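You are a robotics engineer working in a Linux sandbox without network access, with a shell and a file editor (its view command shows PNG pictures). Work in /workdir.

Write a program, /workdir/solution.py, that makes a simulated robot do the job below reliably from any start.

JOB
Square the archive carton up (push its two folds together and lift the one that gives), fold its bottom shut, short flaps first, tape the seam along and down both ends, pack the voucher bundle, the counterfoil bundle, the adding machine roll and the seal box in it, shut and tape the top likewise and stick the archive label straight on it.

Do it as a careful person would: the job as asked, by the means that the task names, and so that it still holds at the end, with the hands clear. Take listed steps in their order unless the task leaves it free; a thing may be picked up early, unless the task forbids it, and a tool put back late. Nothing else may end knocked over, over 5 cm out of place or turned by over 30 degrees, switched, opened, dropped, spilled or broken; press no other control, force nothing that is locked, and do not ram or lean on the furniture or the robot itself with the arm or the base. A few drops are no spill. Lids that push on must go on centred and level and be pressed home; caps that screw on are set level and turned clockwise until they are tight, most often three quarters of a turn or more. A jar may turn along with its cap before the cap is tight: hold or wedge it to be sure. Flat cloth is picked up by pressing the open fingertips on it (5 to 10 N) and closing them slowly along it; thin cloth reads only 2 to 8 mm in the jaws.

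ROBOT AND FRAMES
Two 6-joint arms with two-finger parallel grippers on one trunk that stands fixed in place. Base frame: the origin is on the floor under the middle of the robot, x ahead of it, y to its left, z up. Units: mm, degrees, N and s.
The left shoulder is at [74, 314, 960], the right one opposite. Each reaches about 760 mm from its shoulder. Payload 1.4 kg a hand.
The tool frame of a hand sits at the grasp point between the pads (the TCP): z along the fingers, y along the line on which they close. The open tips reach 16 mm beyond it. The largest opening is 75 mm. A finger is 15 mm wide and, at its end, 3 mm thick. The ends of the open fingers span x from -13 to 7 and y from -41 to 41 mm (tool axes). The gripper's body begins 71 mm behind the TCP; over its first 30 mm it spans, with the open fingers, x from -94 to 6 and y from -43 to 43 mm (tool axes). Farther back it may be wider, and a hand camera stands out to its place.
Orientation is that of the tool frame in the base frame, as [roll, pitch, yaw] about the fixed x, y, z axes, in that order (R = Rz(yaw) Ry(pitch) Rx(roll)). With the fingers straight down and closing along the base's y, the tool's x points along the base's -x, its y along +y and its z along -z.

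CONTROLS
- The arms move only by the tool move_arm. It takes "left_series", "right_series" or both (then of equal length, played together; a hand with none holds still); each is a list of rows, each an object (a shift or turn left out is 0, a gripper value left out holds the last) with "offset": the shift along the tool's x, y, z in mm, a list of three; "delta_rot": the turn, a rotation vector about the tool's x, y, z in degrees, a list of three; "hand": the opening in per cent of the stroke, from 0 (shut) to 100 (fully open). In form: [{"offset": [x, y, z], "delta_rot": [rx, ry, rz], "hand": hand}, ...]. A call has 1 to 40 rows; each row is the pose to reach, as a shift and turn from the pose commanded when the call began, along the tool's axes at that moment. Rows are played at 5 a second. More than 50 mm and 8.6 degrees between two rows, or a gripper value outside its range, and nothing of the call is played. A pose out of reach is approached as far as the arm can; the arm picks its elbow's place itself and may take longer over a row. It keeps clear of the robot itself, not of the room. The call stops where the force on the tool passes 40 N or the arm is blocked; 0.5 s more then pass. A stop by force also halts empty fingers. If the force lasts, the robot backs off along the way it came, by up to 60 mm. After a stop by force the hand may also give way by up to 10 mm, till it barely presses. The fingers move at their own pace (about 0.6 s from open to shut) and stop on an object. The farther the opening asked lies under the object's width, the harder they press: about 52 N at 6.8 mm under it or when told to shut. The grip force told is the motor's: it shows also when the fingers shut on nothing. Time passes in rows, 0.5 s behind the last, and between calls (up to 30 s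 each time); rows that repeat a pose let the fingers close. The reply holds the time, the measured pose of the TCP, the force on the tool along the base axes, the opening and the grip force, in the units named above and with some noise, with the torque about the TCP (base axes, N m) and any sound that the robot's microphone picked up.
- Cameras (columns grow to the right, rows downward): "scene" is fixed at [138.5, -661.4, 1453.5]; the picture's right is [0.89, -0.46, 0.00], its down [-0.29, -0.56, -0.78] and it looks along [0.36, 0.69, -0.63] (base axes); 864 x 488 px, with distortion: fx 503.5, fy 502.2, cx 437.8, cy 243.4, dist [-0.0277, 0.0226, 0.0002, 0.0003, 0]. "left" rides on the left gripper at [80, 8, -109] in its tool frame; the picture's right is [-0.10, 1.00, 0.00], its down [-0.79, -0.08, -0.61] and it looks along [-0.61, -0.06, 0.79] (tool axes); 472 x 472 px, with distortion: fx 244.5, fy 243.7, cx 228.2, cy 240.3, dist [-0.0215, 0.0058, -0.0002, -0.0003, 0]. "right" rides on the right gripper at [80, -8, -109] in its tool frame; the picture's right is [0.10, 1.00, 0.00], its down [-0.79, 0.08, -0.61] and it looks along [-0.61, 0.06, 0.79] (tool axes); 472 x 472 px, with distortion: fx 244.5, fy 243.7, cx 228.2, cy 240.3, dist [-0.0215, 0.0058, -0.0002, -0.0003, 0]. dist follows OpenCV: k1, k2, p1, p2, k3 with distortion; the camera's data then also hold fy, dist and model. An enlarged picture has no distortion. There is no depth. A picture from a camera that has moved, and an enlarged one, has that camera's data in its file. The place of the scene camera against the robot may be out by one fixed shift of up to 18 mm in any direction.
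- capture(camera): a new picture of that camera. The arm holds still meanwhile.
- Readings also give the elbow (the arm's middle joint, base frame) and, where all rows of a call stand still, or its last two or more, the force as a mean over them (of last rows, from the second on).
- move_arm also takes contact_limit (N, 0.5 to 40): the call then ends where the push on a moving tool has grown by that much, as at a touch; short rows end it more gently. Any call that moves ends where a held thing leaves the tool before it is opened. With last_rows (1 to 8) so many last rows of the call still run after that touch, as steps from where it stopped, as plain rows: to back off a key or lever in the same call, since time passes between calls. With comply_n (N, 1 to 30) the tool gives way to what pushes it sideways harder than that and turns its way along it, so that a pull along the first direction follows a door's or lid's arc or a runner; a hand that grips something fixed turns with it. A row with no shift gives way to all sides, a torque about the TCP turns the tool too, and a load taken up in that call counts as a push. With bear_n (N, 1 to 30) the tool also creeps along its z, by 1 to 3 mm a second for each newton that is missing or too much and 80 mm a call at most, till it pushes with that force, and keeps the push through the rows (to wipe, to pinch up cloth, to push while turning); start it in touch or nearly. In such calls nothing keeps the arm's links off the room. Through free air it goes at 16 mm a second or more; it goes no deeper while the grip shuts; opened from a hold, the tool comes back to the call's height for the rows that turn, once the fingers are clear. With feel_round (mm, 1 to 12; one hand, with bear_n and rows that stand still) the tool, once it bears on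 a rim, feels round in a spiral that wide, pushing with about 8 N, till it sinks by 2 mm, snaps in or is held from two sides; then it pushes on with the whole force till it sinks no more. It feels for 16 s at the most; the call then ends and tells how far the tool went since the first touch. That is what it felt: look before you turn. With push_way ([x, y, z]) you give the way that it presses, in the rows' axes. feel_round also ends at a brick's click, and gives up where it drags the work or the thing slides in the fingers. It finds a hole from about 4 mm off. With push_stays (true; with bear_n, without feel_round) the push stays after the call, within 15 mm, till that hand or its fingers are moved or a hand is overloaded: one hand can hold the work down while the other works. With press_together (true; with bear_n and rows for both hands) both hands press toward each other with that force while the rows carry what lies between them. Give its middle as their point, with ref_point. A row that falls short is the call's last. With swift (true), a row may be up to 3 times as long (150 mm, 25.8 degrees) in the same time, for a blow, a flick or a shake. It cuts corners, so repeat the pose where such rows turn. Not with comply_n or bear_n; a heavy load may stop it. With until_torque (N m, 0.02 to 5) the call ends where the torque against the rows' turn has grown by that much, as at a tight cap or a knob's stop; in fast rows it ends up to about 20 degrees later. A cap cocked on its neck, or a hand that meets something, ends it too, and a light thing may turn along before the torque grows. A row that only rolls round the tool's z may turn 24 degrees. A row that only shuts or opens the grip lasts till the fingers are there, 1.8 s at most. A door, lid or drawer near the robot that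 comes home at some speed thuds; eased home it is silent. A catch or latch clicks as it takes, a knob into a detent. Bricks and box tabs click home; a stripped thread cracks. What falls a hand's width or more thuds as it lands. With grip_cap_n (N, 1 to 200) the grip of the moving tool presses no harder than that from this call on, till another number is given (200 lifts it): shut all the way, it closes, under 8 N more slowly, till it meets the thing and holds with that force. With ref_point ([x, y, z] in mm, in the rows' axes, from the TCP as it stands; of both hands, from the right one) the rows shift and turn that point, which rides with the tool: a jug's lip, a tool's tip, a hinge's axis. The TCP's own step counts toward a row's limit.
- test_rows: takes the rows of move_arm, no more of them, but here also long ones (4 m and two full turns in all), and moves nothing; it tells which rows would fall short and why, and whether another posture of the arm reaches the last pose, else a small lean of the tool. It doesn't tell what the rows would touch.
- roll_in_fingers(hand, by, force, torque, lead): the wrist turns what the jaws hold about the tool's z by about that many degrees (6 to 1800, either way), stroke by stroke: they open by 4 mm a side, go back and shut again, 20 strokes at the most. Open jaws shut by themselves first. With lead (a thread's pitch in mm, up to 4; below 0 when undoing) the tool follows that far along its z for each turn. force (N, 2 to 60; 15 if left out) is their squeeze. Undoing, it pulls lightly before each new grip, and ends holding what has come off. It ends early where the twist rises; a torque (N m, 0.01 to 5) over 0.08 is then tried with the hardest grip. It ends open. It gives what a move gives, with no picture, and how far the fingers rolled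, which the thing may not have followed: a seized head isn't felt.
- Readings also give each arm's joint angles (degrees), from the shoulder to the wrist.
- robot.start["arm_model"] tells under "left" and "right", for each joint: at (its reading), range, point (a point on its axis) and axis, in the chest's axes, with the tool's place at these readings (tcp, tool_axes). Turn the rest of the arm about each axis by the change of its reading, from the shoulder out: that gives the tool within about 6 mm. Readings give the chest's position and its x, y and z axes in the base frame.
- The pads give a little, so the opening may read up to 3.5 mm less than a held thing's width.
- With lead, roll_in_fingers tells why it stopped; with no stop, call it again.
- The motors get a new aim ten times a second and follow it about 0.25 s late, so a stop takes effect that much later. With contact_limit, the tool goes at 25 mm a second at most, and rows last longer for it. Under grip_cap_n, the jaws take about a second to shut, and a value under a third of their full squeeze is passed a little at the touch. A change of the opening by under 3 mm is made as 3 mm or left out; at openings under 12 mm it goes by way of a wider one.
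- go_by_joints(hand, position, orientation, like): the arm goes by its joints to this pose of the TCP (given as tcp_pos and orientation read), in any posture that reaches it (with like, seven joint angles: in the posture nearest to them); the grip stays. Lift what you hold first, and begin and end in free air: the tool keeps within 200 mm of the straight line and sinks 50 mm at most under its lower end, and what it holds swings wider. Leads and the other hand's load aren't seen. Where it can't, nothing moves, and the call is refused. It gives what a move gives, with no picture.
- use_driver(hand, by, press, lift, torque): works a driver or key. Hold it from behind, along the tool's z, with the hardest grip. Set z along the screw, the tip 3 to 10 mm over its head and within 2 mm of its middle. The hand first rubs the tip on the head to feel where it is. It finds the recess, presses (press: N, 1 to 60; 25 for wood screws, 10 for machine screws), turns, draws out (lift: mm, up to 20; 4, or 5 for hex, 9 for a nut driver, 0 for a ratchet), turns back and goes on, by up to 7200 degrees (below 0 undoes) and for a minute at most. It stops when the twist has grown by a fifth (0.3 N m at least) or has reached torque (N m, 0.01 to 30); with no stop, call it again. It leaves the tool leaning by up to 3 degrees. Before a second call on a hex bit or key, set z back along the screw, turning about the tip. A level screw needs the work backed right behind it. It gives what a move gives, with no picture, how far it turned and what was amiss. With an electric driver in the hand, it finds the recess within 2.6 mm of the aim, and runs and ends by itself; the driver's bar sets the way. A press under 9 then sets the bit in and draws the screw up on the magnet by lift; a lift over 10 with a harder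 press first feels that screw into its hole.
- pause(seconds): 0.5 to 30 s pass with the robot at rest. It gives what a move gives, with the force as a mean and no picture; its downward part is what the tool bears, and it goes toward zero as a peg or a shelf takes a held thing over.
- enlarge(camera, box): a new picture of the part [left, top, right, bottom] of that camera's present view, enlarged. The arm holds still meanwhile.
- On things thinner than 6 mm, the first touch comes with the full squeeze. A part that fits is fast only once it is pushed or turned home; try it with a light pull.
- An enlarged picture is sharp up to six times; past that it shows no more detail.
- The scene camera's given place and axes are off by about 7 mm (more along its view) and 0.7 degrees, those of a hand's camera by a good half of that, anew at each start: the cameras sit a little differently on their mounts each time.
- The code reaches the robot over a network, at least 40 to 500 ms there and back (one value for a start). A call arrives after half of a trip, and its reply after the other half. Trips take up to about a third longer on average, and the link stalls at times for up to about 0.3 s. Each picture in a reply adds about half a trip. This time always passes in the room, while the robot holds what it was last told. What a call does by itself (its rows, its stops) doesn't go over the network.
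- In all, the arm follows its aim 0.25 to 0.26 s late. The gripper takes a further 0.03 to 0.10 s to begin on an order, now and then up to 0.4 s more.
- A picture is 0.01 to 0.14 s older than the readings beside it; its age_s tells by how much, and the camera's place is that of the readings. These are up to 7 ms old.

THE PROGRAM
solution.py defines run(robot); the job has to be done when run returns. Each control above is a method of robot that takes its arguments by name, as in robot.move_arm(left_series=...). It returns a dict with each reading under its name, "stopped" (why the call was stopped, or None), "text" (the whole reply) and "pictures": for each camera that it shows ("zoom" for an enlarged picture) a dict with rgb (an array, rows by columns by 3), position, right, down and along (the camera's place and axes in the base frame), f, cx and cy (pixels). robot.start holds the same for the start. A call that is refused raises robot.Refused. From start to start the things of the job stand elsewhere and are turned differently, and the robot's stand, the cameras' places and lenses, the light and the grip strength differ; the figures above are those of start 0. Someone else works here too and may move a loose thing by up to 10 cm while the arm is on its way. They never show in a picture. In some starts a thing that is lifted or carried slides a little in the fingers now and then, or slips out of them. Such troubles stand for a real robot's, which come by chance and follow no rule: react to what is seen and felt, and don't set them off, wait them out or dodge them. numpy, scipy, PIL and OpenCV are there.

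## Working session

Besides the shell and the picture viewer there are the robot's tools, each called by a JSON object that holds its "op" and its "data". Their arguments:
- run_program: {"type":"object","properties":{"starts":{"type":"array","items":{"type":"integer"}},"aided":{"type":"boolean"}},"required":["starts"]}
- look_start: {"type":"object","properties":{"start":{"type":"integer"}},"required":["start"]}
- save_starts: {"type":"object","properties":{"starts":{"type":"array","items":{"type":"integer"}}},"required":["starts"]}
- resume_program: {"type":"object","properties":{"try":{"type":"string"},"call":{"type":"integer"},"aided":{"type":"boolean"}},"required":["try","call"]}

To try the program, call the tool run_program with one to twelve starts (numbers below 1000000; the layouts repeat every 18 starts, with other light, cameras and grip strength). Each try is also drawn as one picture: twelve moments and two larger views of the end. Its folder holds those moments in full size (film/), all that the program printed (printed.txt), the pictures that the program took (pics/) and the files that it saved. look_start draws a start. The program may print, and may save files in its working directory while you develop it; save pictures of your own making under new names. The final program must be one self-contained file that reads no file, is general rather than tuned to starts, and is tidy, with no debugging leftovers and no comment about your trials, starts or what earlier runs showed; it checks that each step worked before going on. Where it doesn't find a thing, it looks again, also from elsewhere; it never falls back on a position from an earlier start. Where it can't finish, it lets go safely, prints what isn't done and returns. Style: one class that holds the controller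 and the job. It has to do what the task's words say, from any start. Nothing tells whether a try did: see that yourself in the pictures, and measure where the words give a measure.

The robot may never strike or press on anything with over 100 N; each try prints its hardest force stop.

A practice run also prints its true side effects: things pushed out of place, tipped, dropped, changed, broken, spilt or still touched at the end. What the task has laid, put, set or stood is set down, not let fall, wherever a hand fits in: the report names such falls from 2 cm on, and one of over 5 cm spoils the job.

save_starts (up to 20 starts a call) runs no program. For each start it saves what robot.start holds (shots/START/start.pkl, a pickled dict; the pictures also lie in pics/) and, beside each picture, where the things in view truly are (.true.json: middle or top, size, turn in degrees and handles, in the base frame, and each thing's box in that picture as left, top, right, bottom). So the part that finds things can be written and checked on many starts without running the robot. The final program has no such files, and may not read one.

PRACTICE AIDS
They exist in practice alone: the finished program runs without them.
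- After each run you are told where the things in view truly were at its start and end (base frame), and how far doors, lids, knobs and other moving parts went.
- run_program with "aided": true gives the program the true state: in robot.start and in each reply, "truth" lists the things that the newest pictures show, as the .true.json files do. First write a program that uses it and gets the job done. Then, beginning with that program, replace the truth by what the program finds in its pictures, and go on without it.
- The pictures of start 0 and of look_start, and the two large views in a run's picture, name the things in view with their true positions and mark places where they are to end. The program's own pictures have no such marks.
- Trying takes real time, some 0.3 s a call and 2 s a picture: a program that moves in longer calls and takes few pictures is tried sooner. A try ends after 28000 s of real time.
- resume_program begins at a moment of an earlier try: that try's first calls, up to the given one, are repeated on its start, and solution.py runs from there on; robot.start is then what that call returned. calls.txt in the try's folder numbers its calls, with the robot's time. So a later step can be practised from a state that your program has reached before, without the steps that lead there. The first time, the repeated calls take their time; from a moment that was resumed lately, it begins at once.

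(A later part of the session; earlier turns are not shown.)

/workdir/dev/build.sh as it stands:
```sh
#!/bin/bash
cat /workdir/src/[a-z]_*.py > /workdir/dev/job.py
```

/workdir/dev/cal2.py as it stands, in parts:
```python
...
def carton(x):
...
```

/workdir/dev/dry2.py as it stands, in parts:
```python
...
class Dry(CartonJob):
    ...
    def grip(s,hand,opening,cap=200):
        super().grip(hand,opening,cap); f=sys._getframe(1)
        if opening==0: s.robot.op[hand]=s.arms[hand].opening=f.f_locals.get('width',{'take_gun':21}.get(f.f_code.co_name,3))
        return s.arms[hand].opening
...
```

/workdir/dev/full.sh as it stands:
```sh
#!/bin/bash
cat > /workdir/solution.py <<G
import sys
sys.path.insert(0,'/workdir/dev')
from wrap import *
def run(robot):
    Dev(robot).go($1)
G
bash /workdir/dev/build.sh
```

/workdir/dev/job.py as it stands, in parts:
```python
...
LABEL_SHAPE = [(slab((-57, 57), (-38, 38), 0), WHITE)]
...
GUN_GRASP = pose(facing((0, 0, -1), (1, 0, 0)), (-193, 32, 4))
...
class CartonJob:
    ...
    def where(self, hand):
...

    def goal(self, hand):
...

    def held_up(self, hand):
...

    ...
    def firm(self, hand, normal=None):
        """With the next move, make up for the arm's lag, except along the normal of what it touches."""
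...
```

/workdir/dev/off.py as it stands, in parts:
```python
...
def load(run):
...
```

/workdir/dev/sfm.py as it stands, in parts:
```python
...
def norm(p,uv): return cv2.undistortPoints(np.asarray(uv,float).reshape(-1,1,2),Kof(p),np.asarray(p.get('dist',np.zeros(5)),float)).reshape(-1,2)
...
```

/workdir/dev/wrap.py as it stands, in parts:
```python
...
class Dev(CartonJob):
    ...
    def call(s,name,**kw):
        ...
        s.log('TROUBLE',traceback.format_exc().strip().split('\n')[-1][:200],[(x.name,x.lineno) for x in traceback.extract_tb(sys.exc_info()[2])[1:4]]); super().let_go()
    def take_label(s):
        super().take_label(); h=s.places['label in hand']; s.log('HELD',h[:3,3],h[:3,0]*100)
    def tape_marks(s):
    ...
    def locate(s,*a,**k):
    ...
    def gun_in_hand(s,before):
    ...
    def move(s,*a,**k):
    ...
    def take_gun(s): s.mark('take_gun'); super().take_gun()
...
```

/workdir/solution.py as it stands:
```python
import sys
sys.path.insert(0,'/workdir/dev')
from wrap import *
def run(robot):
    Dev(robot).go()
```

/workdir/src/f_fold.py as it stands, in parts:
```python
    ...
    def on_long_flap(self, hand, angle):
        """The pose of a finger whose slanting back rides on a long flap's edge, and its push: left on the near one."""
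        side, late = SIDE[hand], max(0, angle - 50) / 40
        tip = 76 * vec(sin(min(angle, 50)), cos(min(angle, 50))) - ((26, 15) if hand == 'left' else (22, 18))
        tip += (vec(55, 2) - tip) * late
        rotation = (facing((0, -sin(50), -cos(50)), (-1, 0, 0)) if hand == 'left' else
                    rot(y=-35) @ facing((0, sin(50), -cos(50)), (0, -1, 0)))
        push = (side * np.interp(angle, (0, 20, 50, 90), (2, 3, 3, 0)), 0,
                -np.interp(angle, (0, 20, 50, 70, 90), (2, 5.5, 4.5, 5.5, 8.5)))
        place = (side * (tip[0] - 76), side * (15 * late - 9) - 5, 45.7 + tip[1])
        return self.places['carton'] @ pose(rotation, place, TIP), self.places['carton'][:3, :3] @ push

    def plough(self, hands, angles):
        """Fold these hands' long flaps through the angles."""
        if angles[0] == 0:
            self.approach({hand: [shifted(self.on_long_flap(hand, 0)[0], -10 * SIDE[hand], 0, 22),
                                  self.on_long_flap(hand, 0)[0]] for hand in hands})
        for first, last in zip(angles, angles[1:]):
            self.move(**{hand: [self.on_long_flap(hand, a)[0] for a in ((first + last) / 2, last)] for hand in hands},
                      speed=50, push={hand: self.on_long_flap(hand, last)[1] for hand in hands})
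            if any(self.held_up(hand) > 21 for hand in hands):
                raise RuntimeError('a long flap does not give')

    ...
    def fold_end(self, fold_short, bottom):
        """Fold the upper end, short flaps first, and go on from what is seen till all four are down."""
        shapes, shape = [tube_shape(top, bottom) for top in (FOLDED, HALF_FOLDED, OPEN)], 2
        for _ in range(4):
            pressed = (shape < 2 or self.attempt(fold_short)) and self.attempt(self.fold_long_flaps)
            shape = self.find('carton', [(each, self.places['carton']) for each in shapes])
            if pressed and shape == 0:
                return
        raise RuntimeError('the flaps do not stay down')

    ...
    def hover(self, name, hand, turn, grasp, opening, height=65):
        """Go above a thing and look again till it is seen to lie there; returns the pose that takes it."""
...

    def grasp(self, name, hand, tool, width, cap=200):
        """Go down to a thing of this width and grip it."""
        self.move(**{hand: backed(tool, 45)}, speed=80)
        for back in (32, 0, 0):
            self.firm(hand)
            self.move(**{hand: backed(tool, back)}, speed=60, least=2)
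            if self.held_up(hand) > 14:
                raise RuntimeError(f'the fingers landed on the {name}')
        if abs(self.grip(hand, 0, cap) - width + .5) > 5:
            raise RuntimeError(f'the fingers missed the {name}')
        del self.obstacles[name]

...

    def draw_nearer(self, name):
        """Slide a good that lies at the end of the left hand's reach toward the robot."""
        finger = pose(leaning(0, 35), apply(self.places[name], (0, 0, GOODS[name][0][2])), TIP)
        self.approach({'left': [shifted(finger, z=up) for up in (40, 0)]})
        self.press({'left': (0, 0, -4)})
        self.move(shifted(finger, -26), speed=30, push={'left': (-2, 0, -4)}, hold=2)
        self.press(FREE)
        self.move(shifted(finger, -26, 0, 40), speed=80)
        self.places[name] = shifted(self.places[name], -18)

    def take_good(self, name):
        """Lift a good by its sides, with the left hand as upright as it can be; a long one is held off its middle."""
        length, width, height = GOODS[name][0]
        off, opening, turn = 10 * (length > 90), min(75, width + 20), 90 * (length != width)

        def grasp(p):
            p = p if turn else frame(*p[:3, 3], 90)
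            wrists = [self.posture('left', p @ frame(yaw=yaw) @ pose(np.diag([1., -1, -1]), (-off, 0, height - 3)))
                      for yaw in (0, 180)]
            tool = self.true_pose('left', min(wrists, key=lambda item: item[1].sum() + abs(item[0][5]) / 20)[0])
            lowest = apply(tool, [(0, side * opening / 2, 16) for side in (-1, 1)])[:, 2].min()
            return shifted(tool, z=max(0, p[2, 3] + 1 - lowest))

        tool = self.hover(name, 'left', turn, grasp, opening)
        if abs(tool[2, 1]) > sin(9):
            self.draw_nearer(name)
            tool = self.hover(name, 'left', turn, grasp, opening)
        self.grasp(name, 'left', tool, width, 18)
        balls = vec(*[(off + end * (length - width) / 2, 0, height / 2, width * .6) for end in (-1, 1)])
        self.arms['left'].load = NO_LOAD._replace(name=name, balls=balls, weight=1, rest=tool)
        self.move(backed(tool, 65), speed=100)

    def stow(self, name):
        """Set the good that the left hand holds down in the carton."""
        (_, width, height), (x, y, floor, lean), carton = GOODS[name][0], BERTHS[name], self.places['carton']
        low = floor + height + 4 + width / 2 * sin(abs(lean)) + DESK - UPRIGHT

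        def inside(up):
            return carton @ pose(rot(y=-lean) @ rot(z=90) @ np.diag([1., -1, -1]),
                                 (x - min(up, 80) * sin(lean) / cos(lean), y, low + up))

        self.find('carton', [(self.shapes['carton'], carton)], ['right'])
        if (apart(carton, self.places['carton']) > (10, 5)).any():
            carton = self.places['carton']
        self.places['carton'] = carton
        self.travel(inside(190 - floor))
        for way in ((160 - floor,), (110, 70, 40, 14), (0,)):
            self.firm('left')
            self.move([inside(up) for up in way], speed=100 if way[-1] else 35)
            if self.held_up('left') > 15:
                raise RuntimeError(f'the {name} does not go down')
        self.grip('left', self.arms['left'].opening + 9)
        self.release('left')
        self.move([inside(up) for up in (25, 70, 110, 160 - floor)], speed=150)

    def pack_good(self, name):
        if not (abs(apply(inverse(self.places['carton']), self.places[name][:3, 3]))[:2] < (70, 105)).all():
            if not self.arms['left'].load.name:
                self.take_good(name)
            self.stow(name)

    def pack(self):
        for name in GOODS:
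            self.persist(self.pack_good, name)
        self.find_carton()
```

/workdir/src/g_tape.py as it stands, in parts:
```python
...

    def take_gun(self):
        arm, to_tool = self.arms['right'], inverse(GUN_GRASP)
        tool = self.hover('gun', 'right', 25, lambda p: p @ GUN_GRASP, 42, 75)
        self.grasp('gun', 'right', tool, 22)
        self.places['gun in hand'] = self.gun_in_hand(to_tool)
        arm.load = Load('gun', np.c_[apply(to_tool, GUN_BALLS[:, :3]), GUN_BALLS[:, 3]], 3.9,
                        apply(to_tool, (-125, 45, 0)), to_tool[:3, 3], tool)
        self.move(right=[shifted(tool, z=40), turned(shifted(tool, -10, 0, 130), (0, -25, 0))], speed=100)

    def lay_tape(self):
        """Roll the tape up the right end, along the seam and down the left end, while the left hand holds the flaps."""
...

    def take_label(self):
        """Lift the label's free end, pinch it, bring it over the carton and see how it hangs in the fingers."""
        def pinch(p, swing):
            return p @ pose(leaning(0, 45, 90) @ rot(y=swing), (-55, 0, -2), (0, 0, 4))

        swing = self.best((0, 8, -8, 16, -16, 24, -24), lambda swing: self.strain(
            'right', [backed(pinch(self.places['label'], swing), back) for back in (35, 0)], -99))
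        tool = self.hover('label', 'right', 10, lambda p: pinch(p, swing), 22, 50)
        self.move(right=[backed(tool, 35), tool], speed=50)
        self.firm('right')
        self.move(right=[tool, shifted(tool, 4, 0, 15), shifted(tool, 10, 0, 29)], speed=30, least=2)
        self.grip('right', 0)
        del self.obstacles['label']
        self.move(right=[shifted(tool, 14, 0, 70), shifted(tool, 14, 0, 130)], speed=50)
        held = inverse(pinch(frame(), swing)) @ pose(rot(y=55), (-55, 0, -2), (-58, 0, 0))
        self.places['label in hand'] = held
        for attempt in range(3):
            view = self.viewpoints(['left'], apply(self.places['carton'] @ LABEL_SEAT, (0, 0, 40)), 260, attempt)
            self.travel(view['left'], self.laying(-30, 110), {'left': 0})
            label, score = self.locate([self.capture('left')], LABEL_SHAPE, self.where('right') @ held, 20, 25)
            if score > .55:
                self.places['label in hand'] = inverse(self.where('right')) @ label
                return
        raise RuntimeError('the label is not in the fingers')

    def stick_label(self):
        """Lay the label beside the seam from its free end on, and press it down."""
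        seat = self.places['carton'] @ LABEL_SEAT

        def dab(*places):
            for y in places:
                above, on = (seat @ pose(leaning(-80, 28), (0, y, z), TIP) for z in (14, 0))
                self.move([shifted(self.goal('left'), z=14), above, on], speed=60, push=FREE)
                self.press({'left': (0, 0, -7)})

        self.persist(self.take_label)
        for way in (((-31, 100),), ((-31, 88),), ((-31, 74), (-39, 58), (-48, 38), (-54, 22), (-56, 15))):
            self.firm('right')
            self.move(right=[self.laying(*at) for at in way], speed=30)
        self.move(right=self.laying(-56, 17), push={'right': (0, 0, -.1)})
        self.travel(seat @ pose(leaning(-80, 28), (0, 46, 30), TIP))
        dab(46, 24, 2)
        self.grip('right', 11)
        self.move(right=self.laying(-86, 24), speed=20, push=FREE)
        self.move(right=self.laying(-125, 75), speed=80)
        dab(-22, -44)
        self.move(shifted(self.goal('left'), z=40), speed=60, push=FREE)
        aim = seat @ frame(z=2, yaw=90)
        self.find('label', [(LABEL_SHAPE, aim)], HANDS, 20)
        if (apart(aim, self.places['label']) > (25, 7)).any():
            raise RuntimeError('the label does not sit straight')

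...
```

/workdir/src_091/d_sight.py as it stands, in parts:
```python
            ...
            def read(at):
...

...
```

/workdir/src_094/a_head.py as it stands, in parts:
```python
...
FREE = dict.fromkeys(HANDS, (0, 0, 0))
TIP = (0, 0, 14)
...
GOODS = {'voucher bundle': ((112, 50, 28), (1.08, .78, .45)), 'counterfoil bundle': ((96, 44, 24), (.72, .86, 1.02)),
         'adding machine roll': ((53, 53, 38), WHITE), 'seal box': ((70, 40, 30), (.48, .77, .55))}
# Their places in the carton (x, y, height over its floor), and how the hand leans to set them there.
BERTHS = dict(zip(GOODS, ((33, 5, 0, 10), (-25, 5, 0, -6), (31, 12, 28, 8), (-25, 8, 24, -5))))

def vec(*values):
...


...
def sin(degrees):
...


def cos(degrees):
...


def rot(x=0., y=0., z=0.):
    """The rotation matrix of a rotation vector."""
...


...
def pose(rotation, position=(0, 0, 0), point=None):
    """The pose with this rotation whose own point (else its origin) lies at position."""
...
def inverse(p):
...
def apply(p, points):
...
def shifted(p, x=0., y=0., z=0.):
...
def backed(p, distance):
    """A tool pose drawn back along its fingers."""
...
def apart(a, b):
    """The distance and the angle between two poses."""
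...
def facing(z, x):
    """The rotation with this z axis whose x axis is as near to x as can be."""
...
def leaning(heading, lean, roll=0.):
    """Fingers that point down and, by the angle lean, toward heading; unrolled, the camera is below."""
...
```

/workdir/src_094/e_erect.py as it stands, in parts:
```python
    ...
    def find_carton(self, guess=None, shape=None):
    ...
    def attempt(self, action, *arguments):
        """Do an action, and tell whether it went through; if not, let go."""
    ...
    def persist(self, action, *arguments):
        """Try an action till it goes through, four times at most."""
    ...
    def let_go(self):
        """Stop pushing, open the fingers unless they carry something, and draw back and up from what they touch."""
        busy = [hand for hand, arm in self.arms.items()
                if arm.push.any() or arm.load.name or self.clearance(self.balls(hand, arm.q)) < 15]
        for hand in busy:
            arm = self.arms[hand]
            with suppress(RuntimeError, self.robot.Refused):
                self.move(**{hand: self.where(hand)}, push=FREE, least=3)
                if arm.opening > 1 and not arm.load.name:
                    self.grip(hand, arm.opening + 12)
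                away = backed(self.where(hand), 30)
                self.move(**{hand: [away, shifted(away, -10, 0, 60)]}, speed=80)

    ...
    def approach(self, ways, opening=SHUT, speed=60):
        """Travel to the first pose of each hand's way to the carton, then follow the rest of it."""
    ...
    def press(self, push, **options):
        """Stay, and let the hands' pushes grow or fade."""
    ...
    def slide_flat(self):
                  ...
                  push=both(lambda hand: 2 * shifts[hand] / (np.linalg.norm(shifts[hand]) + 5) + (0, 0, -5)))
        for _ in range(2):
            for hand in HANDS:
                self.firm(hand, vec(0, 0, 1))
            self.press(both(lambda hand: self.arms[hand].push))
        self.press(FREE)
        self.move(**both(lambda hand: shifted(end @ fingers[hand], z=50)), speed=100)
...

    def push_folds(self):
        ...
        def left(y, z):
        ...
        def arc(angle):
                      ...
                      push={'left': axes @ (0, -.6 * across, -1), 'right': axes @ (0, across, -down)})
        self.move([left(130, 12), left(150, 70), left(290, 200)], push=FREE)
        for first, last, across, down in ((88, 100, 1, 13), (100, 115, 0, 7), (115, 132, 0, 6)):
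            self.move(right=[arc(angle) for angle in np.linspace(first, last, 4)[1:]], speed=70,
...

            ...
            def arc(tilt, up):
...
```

View /workdir/sheet.png

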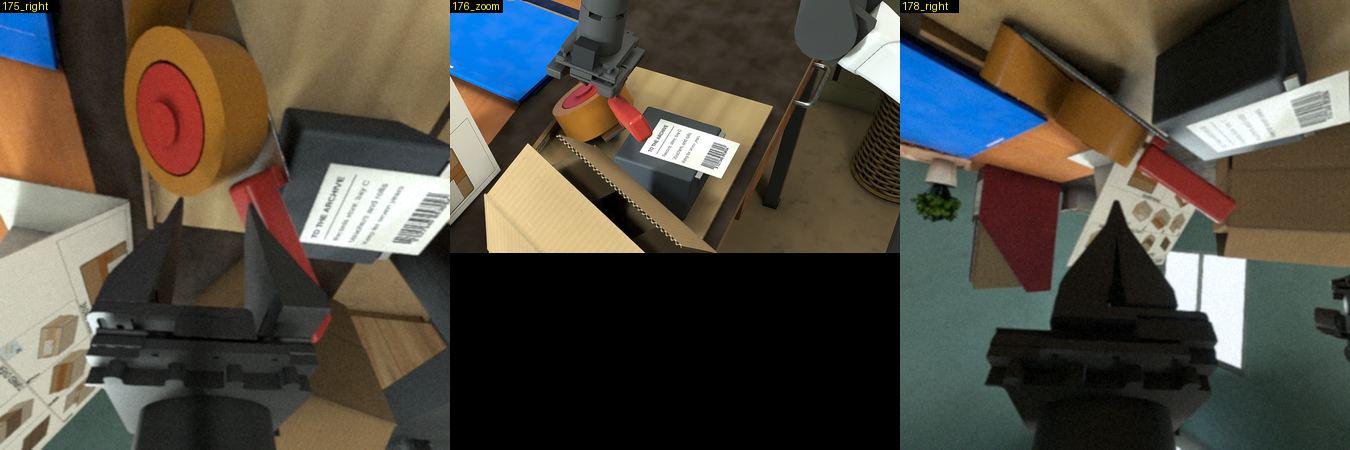

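```bash
cd /workdir; python - <<'E'
import re
def sub(f,a,b):
    s=open(f).read(); assert s.count(a)==1,(f,a,s.count(a)); open(f,'w').write(s.replace(a,b))
# B
sub('src/a_head.py',"((33, 5, 0, 10), (-25, 5, 0, -6), (31, 12, 28, 8), (-25, 8, 24, -5))","((33, -4, 0, 10), (-25, -4, 0, -6), (31, 2, 28, 8), (-25, -3, 24, -5))")
sub('src/a_head.py',"# Their places in the carton (x, y, height over its floor), and how the hand leans to set them there.","# Where the hand sets them down in the carton (x, y, height over its floor), and how it leans there.")
sub('src/f_fold.py',"off, opening, turn = 10 * (length > 90), min(75, width + 20), 90 * (length != width)","off, opening, turn = (length - width) / 4.5, min(75, width + 20), 90 * (length != width)")
sub('src/f_fold.py','''    def stow(self, name):
        """Set the good that the left hand holds down in the carton."""''','''    def stow(self, name, doubt):
        """Set the good that the left hand holds down in the carton, which has moved if it is seen off by over doubt."""''')
sub('src/f_fold.py',"if (apart(carton, self.places['carton']) > (10, 5)).any():","if (apart(carton, self.places['carton']) > doubt).any():")
sub('src/f_fold.py','''        if not (abs(apply(inverse(self.places['carton']), self.places[name][:3, 3]))[:2] < (70, 105)).all():
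            if not self.arms['left'].load.name:
                self.take_good(name)
            self.stow(name)

    def pack(self):
        for name in GOODS:
            self.persist(self.pack_good, name)
        self.find_carton()
''','''        if self.arms['left'].load.name:
            self.stow(name, (0, 0))
        elif not (abs(apply(inverse(self.places['carton']), self.places[name][:3, 3]))[:2] < (70, 105)).all():
            self.take_good(name)
            self.stow(name, (24, 7))
        self.find_carton()

    def pack(self):
        for name in GOODS:
            self.persist(self.pack_good, name)
''')
# D
sub('src/f_fold.py','''    def grasp(self, name, hand, tool, width, cap=200):
        """Go down to a thing of this width and grip it."""''','''    def grasp(self, name, hand, tool, widths, cap=200):
        """Go down to a thing that has one of these widths, and grip it."""''')
sub('src/f_fold.py',"if abs(self.grip(hand, 0, cap) - width + .5) > 5:","if abs(self.grip(hand, 0, cap) - vec(*widths) + .5).min() > 5:")
sub('src/f_fold.py',"self.grasp(name, 'left', tool, width, 18)","self.grasp(name, 'left', tool, (width, height), 18)")
# G
sub('src/f_fold.py','''    def draw_nearer(self, name):
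        """Slide a good that lies at the end of the left hand's reach toward the robot."""
        finger = pose(leaning(0, 35), apply(self.places[name], (0, 0, GOODS[name][0][2])), TIP)
        self.approach({'left': [shifted(finger, z=up) for up in (40, 0)]})
        self.press({'left': (0, 0, -4)})
        self.move(shifted(finger, -26), speed=30, push={'left': (-2, 0, -4)}, hold=2)
        self.press(FREE)
        self.move(shifted(finger, -26, 0, 40), speed=80)
        self.places[name] = shifted(self.places[name], -18)
''','''    def slide(self, name, hand, point, shift, force):
        """Shift a thing under a fingertip that presses on this point of it."""
        finger = pose(leaning(0, 35), apply(self.places[name], point), TIP)
        way, down = shift / (np.linalg.norm(shift) + 1), vec(0, 0, -force)
        self.approach({hand: [shifted(finger, z=up) for up in (40, 0)]})
        self.press({hand: down})
        self.move(**{hand: shifted(finger, *shift + 8 * way)}, speed=30, push={hand: down + way * force / 2}, hold=2)
        self.press(FREE)
        self.move(**{hand: shifted(self.goal(hand), z=40)}, speed=80)
        self.places[name] = shifted(self.places[name], *shift)
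''')
sub('src/f_fold.py',"            self.draw_nearer(name)\n","            self.slide(name, 'left', (0, 0, height), vec(-18, 0, 0), 4)\n")
sub('src/g_tape.py','''    def take_gun(self):
        arm, to_tool = self.arms['right'], inverse(GUN_GRASP)
        tool = self.hover('gun', 'right', 25, lambda p: p @ GUN_GRASP, 42, 75)
        self.grasp('gun', 'right', tool, 22)
        self.places['gun in hand'] = self.gun_in_hand(to_tool)
''','''    def take_gun(self):
        """Lift the gun by its handle; if the fingers do not get round that, slide the gun to where it belongs."""
        arm, to_tool = self.arms['right'], inverse(GUN_GRASP)
        tool = self.hover('gun', 'right', 25, lambda p: p @ GUN_GRASP, 42, 75)
        home = self.places.setdefault('gun home', self.places['gun'])
        if not self.attempt(self.grasp, 'gun', 'right', tool, [22]):
            self.slide('gun', 'right', (-125, 58, 24), (home @ GUN_GRASP - tool)[:3, 3] * (1, 1, 0), 8)
            raise RuntimeError('the gun is not in the fingers')
        self.places['gun'], self.places['gun in hand'] = home, self.gun_in_hand(to_tool)
''')
sub('src/g_tape.py',"apply(to_tool, (-125, 45, 0)), to_tool[:3, 3], tool)","apply(to_tool, (-125, 45, 0)), to_tool[:3, 3], home @ GUN_GRASP)")
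# F
sub('src/g_tape.py','''    def take_label(self):''','''    def take_label(self, depth):''')
sub('src/g_tape.py',"(-55, 0, -2), (0, 0, 4))","(depth - 55, 0, -2), (0, 0, 4))")
sub('src/g_tape.py','''        tool = self.hover('label', 'right', 10, lambda p: pinch(p, swing), 22, 50)
''','''        self.hover('label', 'right', 10, lambda p: pinch(p, swing), 22, 50)
        tool = pinch(self.locate(self.latest[:1], LABEL_SHAPE, self.places['label'], 16, 3, 14)[0], swing)
''')
sub('src/g_tape.py',"pose(rot(y=55), (-55, 0, -2), (-58, 0, 0))","pose(rot(y=55), (depth - 55, 0, -2), (depth - 58, 0, 0))")
sub('src/g_tape.py',"        self.persist(self.take_label)\n","        if not any(self.attempt(self.take_label, depth) for depth in (0, 4, -3, 7)):\n            raise RuntimeError('the label does not come off the feeder')\n")
# E
sub('src/f_fold.py',"rot(y=-35) @ facing((0, sin(50), -cos(50)), (0, -1, 0)))","rot(y=np.interp(angle, (40, 75), (-35, -5))) @ facing((0, sin(50), -cos(50)), (0, -1, 0)))")
sub('src/f_fold.py','''            if any(self.held_up(hand) > 21 for hand in hands):
''','''            for _ in range(2):
                if max(map(self.held_up, hands)) > 15:
                    self.call('pause', seconds=3)
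            if max(map(self.held_up, hands)) > 24:
''')
sub('src/f_fold.py',"pressed = (shape < 2 or self.attempt(fold_short))","pressed = (shape == 0 or self.attempt(fold_short))")
sub('src/e_erect.py','''                away = backed(self.where(hand), 30)
                self.move(**{hand: [away, shifted(away, -10, 0, 60)]}, speed=80)''','''                away = shifted(backed(self.where(hand), 25), z=25)
                self.move(**{hand: [away, shifted(away, -10, 0, 40)]}, speed=80)''')
# A
sub('src/e_erect.py','''        self.move([left(130, 12), left(150, 70), left(290, 200)], push=FREE)
''','''        for _ in range(2):
            self.firm('right', vec(0, 0, 1))
            self.move(right=arc(90), least=2)
        self.move([left(130, 12), left(150, 70), left(290, 200)], push=FREE)
''')
sub('src/e_erect.py',"((88, 100, 1, 13),","((90, 100, 1, 13),")
sub('dev/wrap.py',"    def take_label(s):\n        super().take_label();","    def take_label(s,d):\n        super().take_label(d);")
sub('dev/dry2.py',"f.f_locals.get('width',{'take_gun':21}.get(f.f_code.co_name,3))","f.f_locals.get('widths',[3])[0]")
E
awk 'length>120{print FILENAME": "FNR}' src/*.py; bash dev/build.sh; cd /tmp/dry; (python /workdir/dev/dry2.py 0 4 & python /workdir/dev/dry2.py 2 6 & python /workdir/dev/dry2.py 15 8; wait) 2>&1 | cut -c1-700
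```

```text
0 t 721 cpu 24 flat [475.  16.] work [440. -30.] push_folds r hits tape 1 | upend turn r 9 | take_gun r hits tape 5 | lay_tape r hits carton 52 | put_back r hits desk 14 | put_back r hits tape 26 | take_good l hits goods 3 | stow l hits desk 9 | stow l hits carton 87 | stow turn l 15
4 t 719 cpu 26 flat [440. 133.] work [487. -11.] push_folds r hits feeder -1 | push_folds r hits tape 2 | push_folds turn l 7 | push_folds turn r 8 | upend turn r 10 | twist turn r 7 | grasp turn r 6 | grasp r hits feeder -2 | take_gun r hits desk -1 | take_gun r hits tape 11 | lay_tape r hits carton 52 | put_back r hits desk 13 | put_back r hits tape 25 | put_back turn r 7 | take_good l hits goods 3 | stow l hits desk 10 | stow l hits carton 88 | stow turn l 20
2 t 699 cpu 26 flat [480. -13.] work [466. -30.] push_folds r hits feeder -1 | push_folds r hits tape 2 | upend turn r 7 | take_gun r hits tape 5 | lay_tape r hits carton 52 | put_back r hits desk 14 | put_back r hits tape 26 | take_good l hits goods 3 | stow l hits desk 10 | stow l hits carton 87 | stow turn l 19
6 t 705 cpu 42 flat [455.  83.] work [440. -30.] push_folds r hits feeder -1 | push_folds r hits tape 2 | upend turn r 9 | take_gun r hits tape 5 | lay_tape r hits carton 52 | put_back r hits desk 14 | put_back r hits tape 26 | take_good l hits goods 3 | stow l hits desk 9 | stow l hits carton 87 | stow turn l 15
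15 t 742 cpu 60 flat [453.  91.] work [467. -30.] push_folds r hits feeder -1 | push_folds r hits tape 2 | upend turn r 7 | take_gun r hits tape 5 | lay_tape r hits carton 52 | put_back r hits desk 14 | put_back r hits tape 26 | take_good l hits goods 3 | stow l hits desk 10 | stow l hits carton 88 | stow turn l 20
8 t 709 cpu 38 flat [ 480. -104.] work [440. -57.] upend turn l 5 | take_gun r hits tape 5 | lay_tape r hits carton 52 | put_back r hits desk 14 | put_back r hits tape 26 | take_good l hits goods 3 | stow l hits desk 10 | stow l hits carton 87 | stow turn l 20
```

```bash
cd /workdir; bash dev/full.sh
```

```text
(no output)
```

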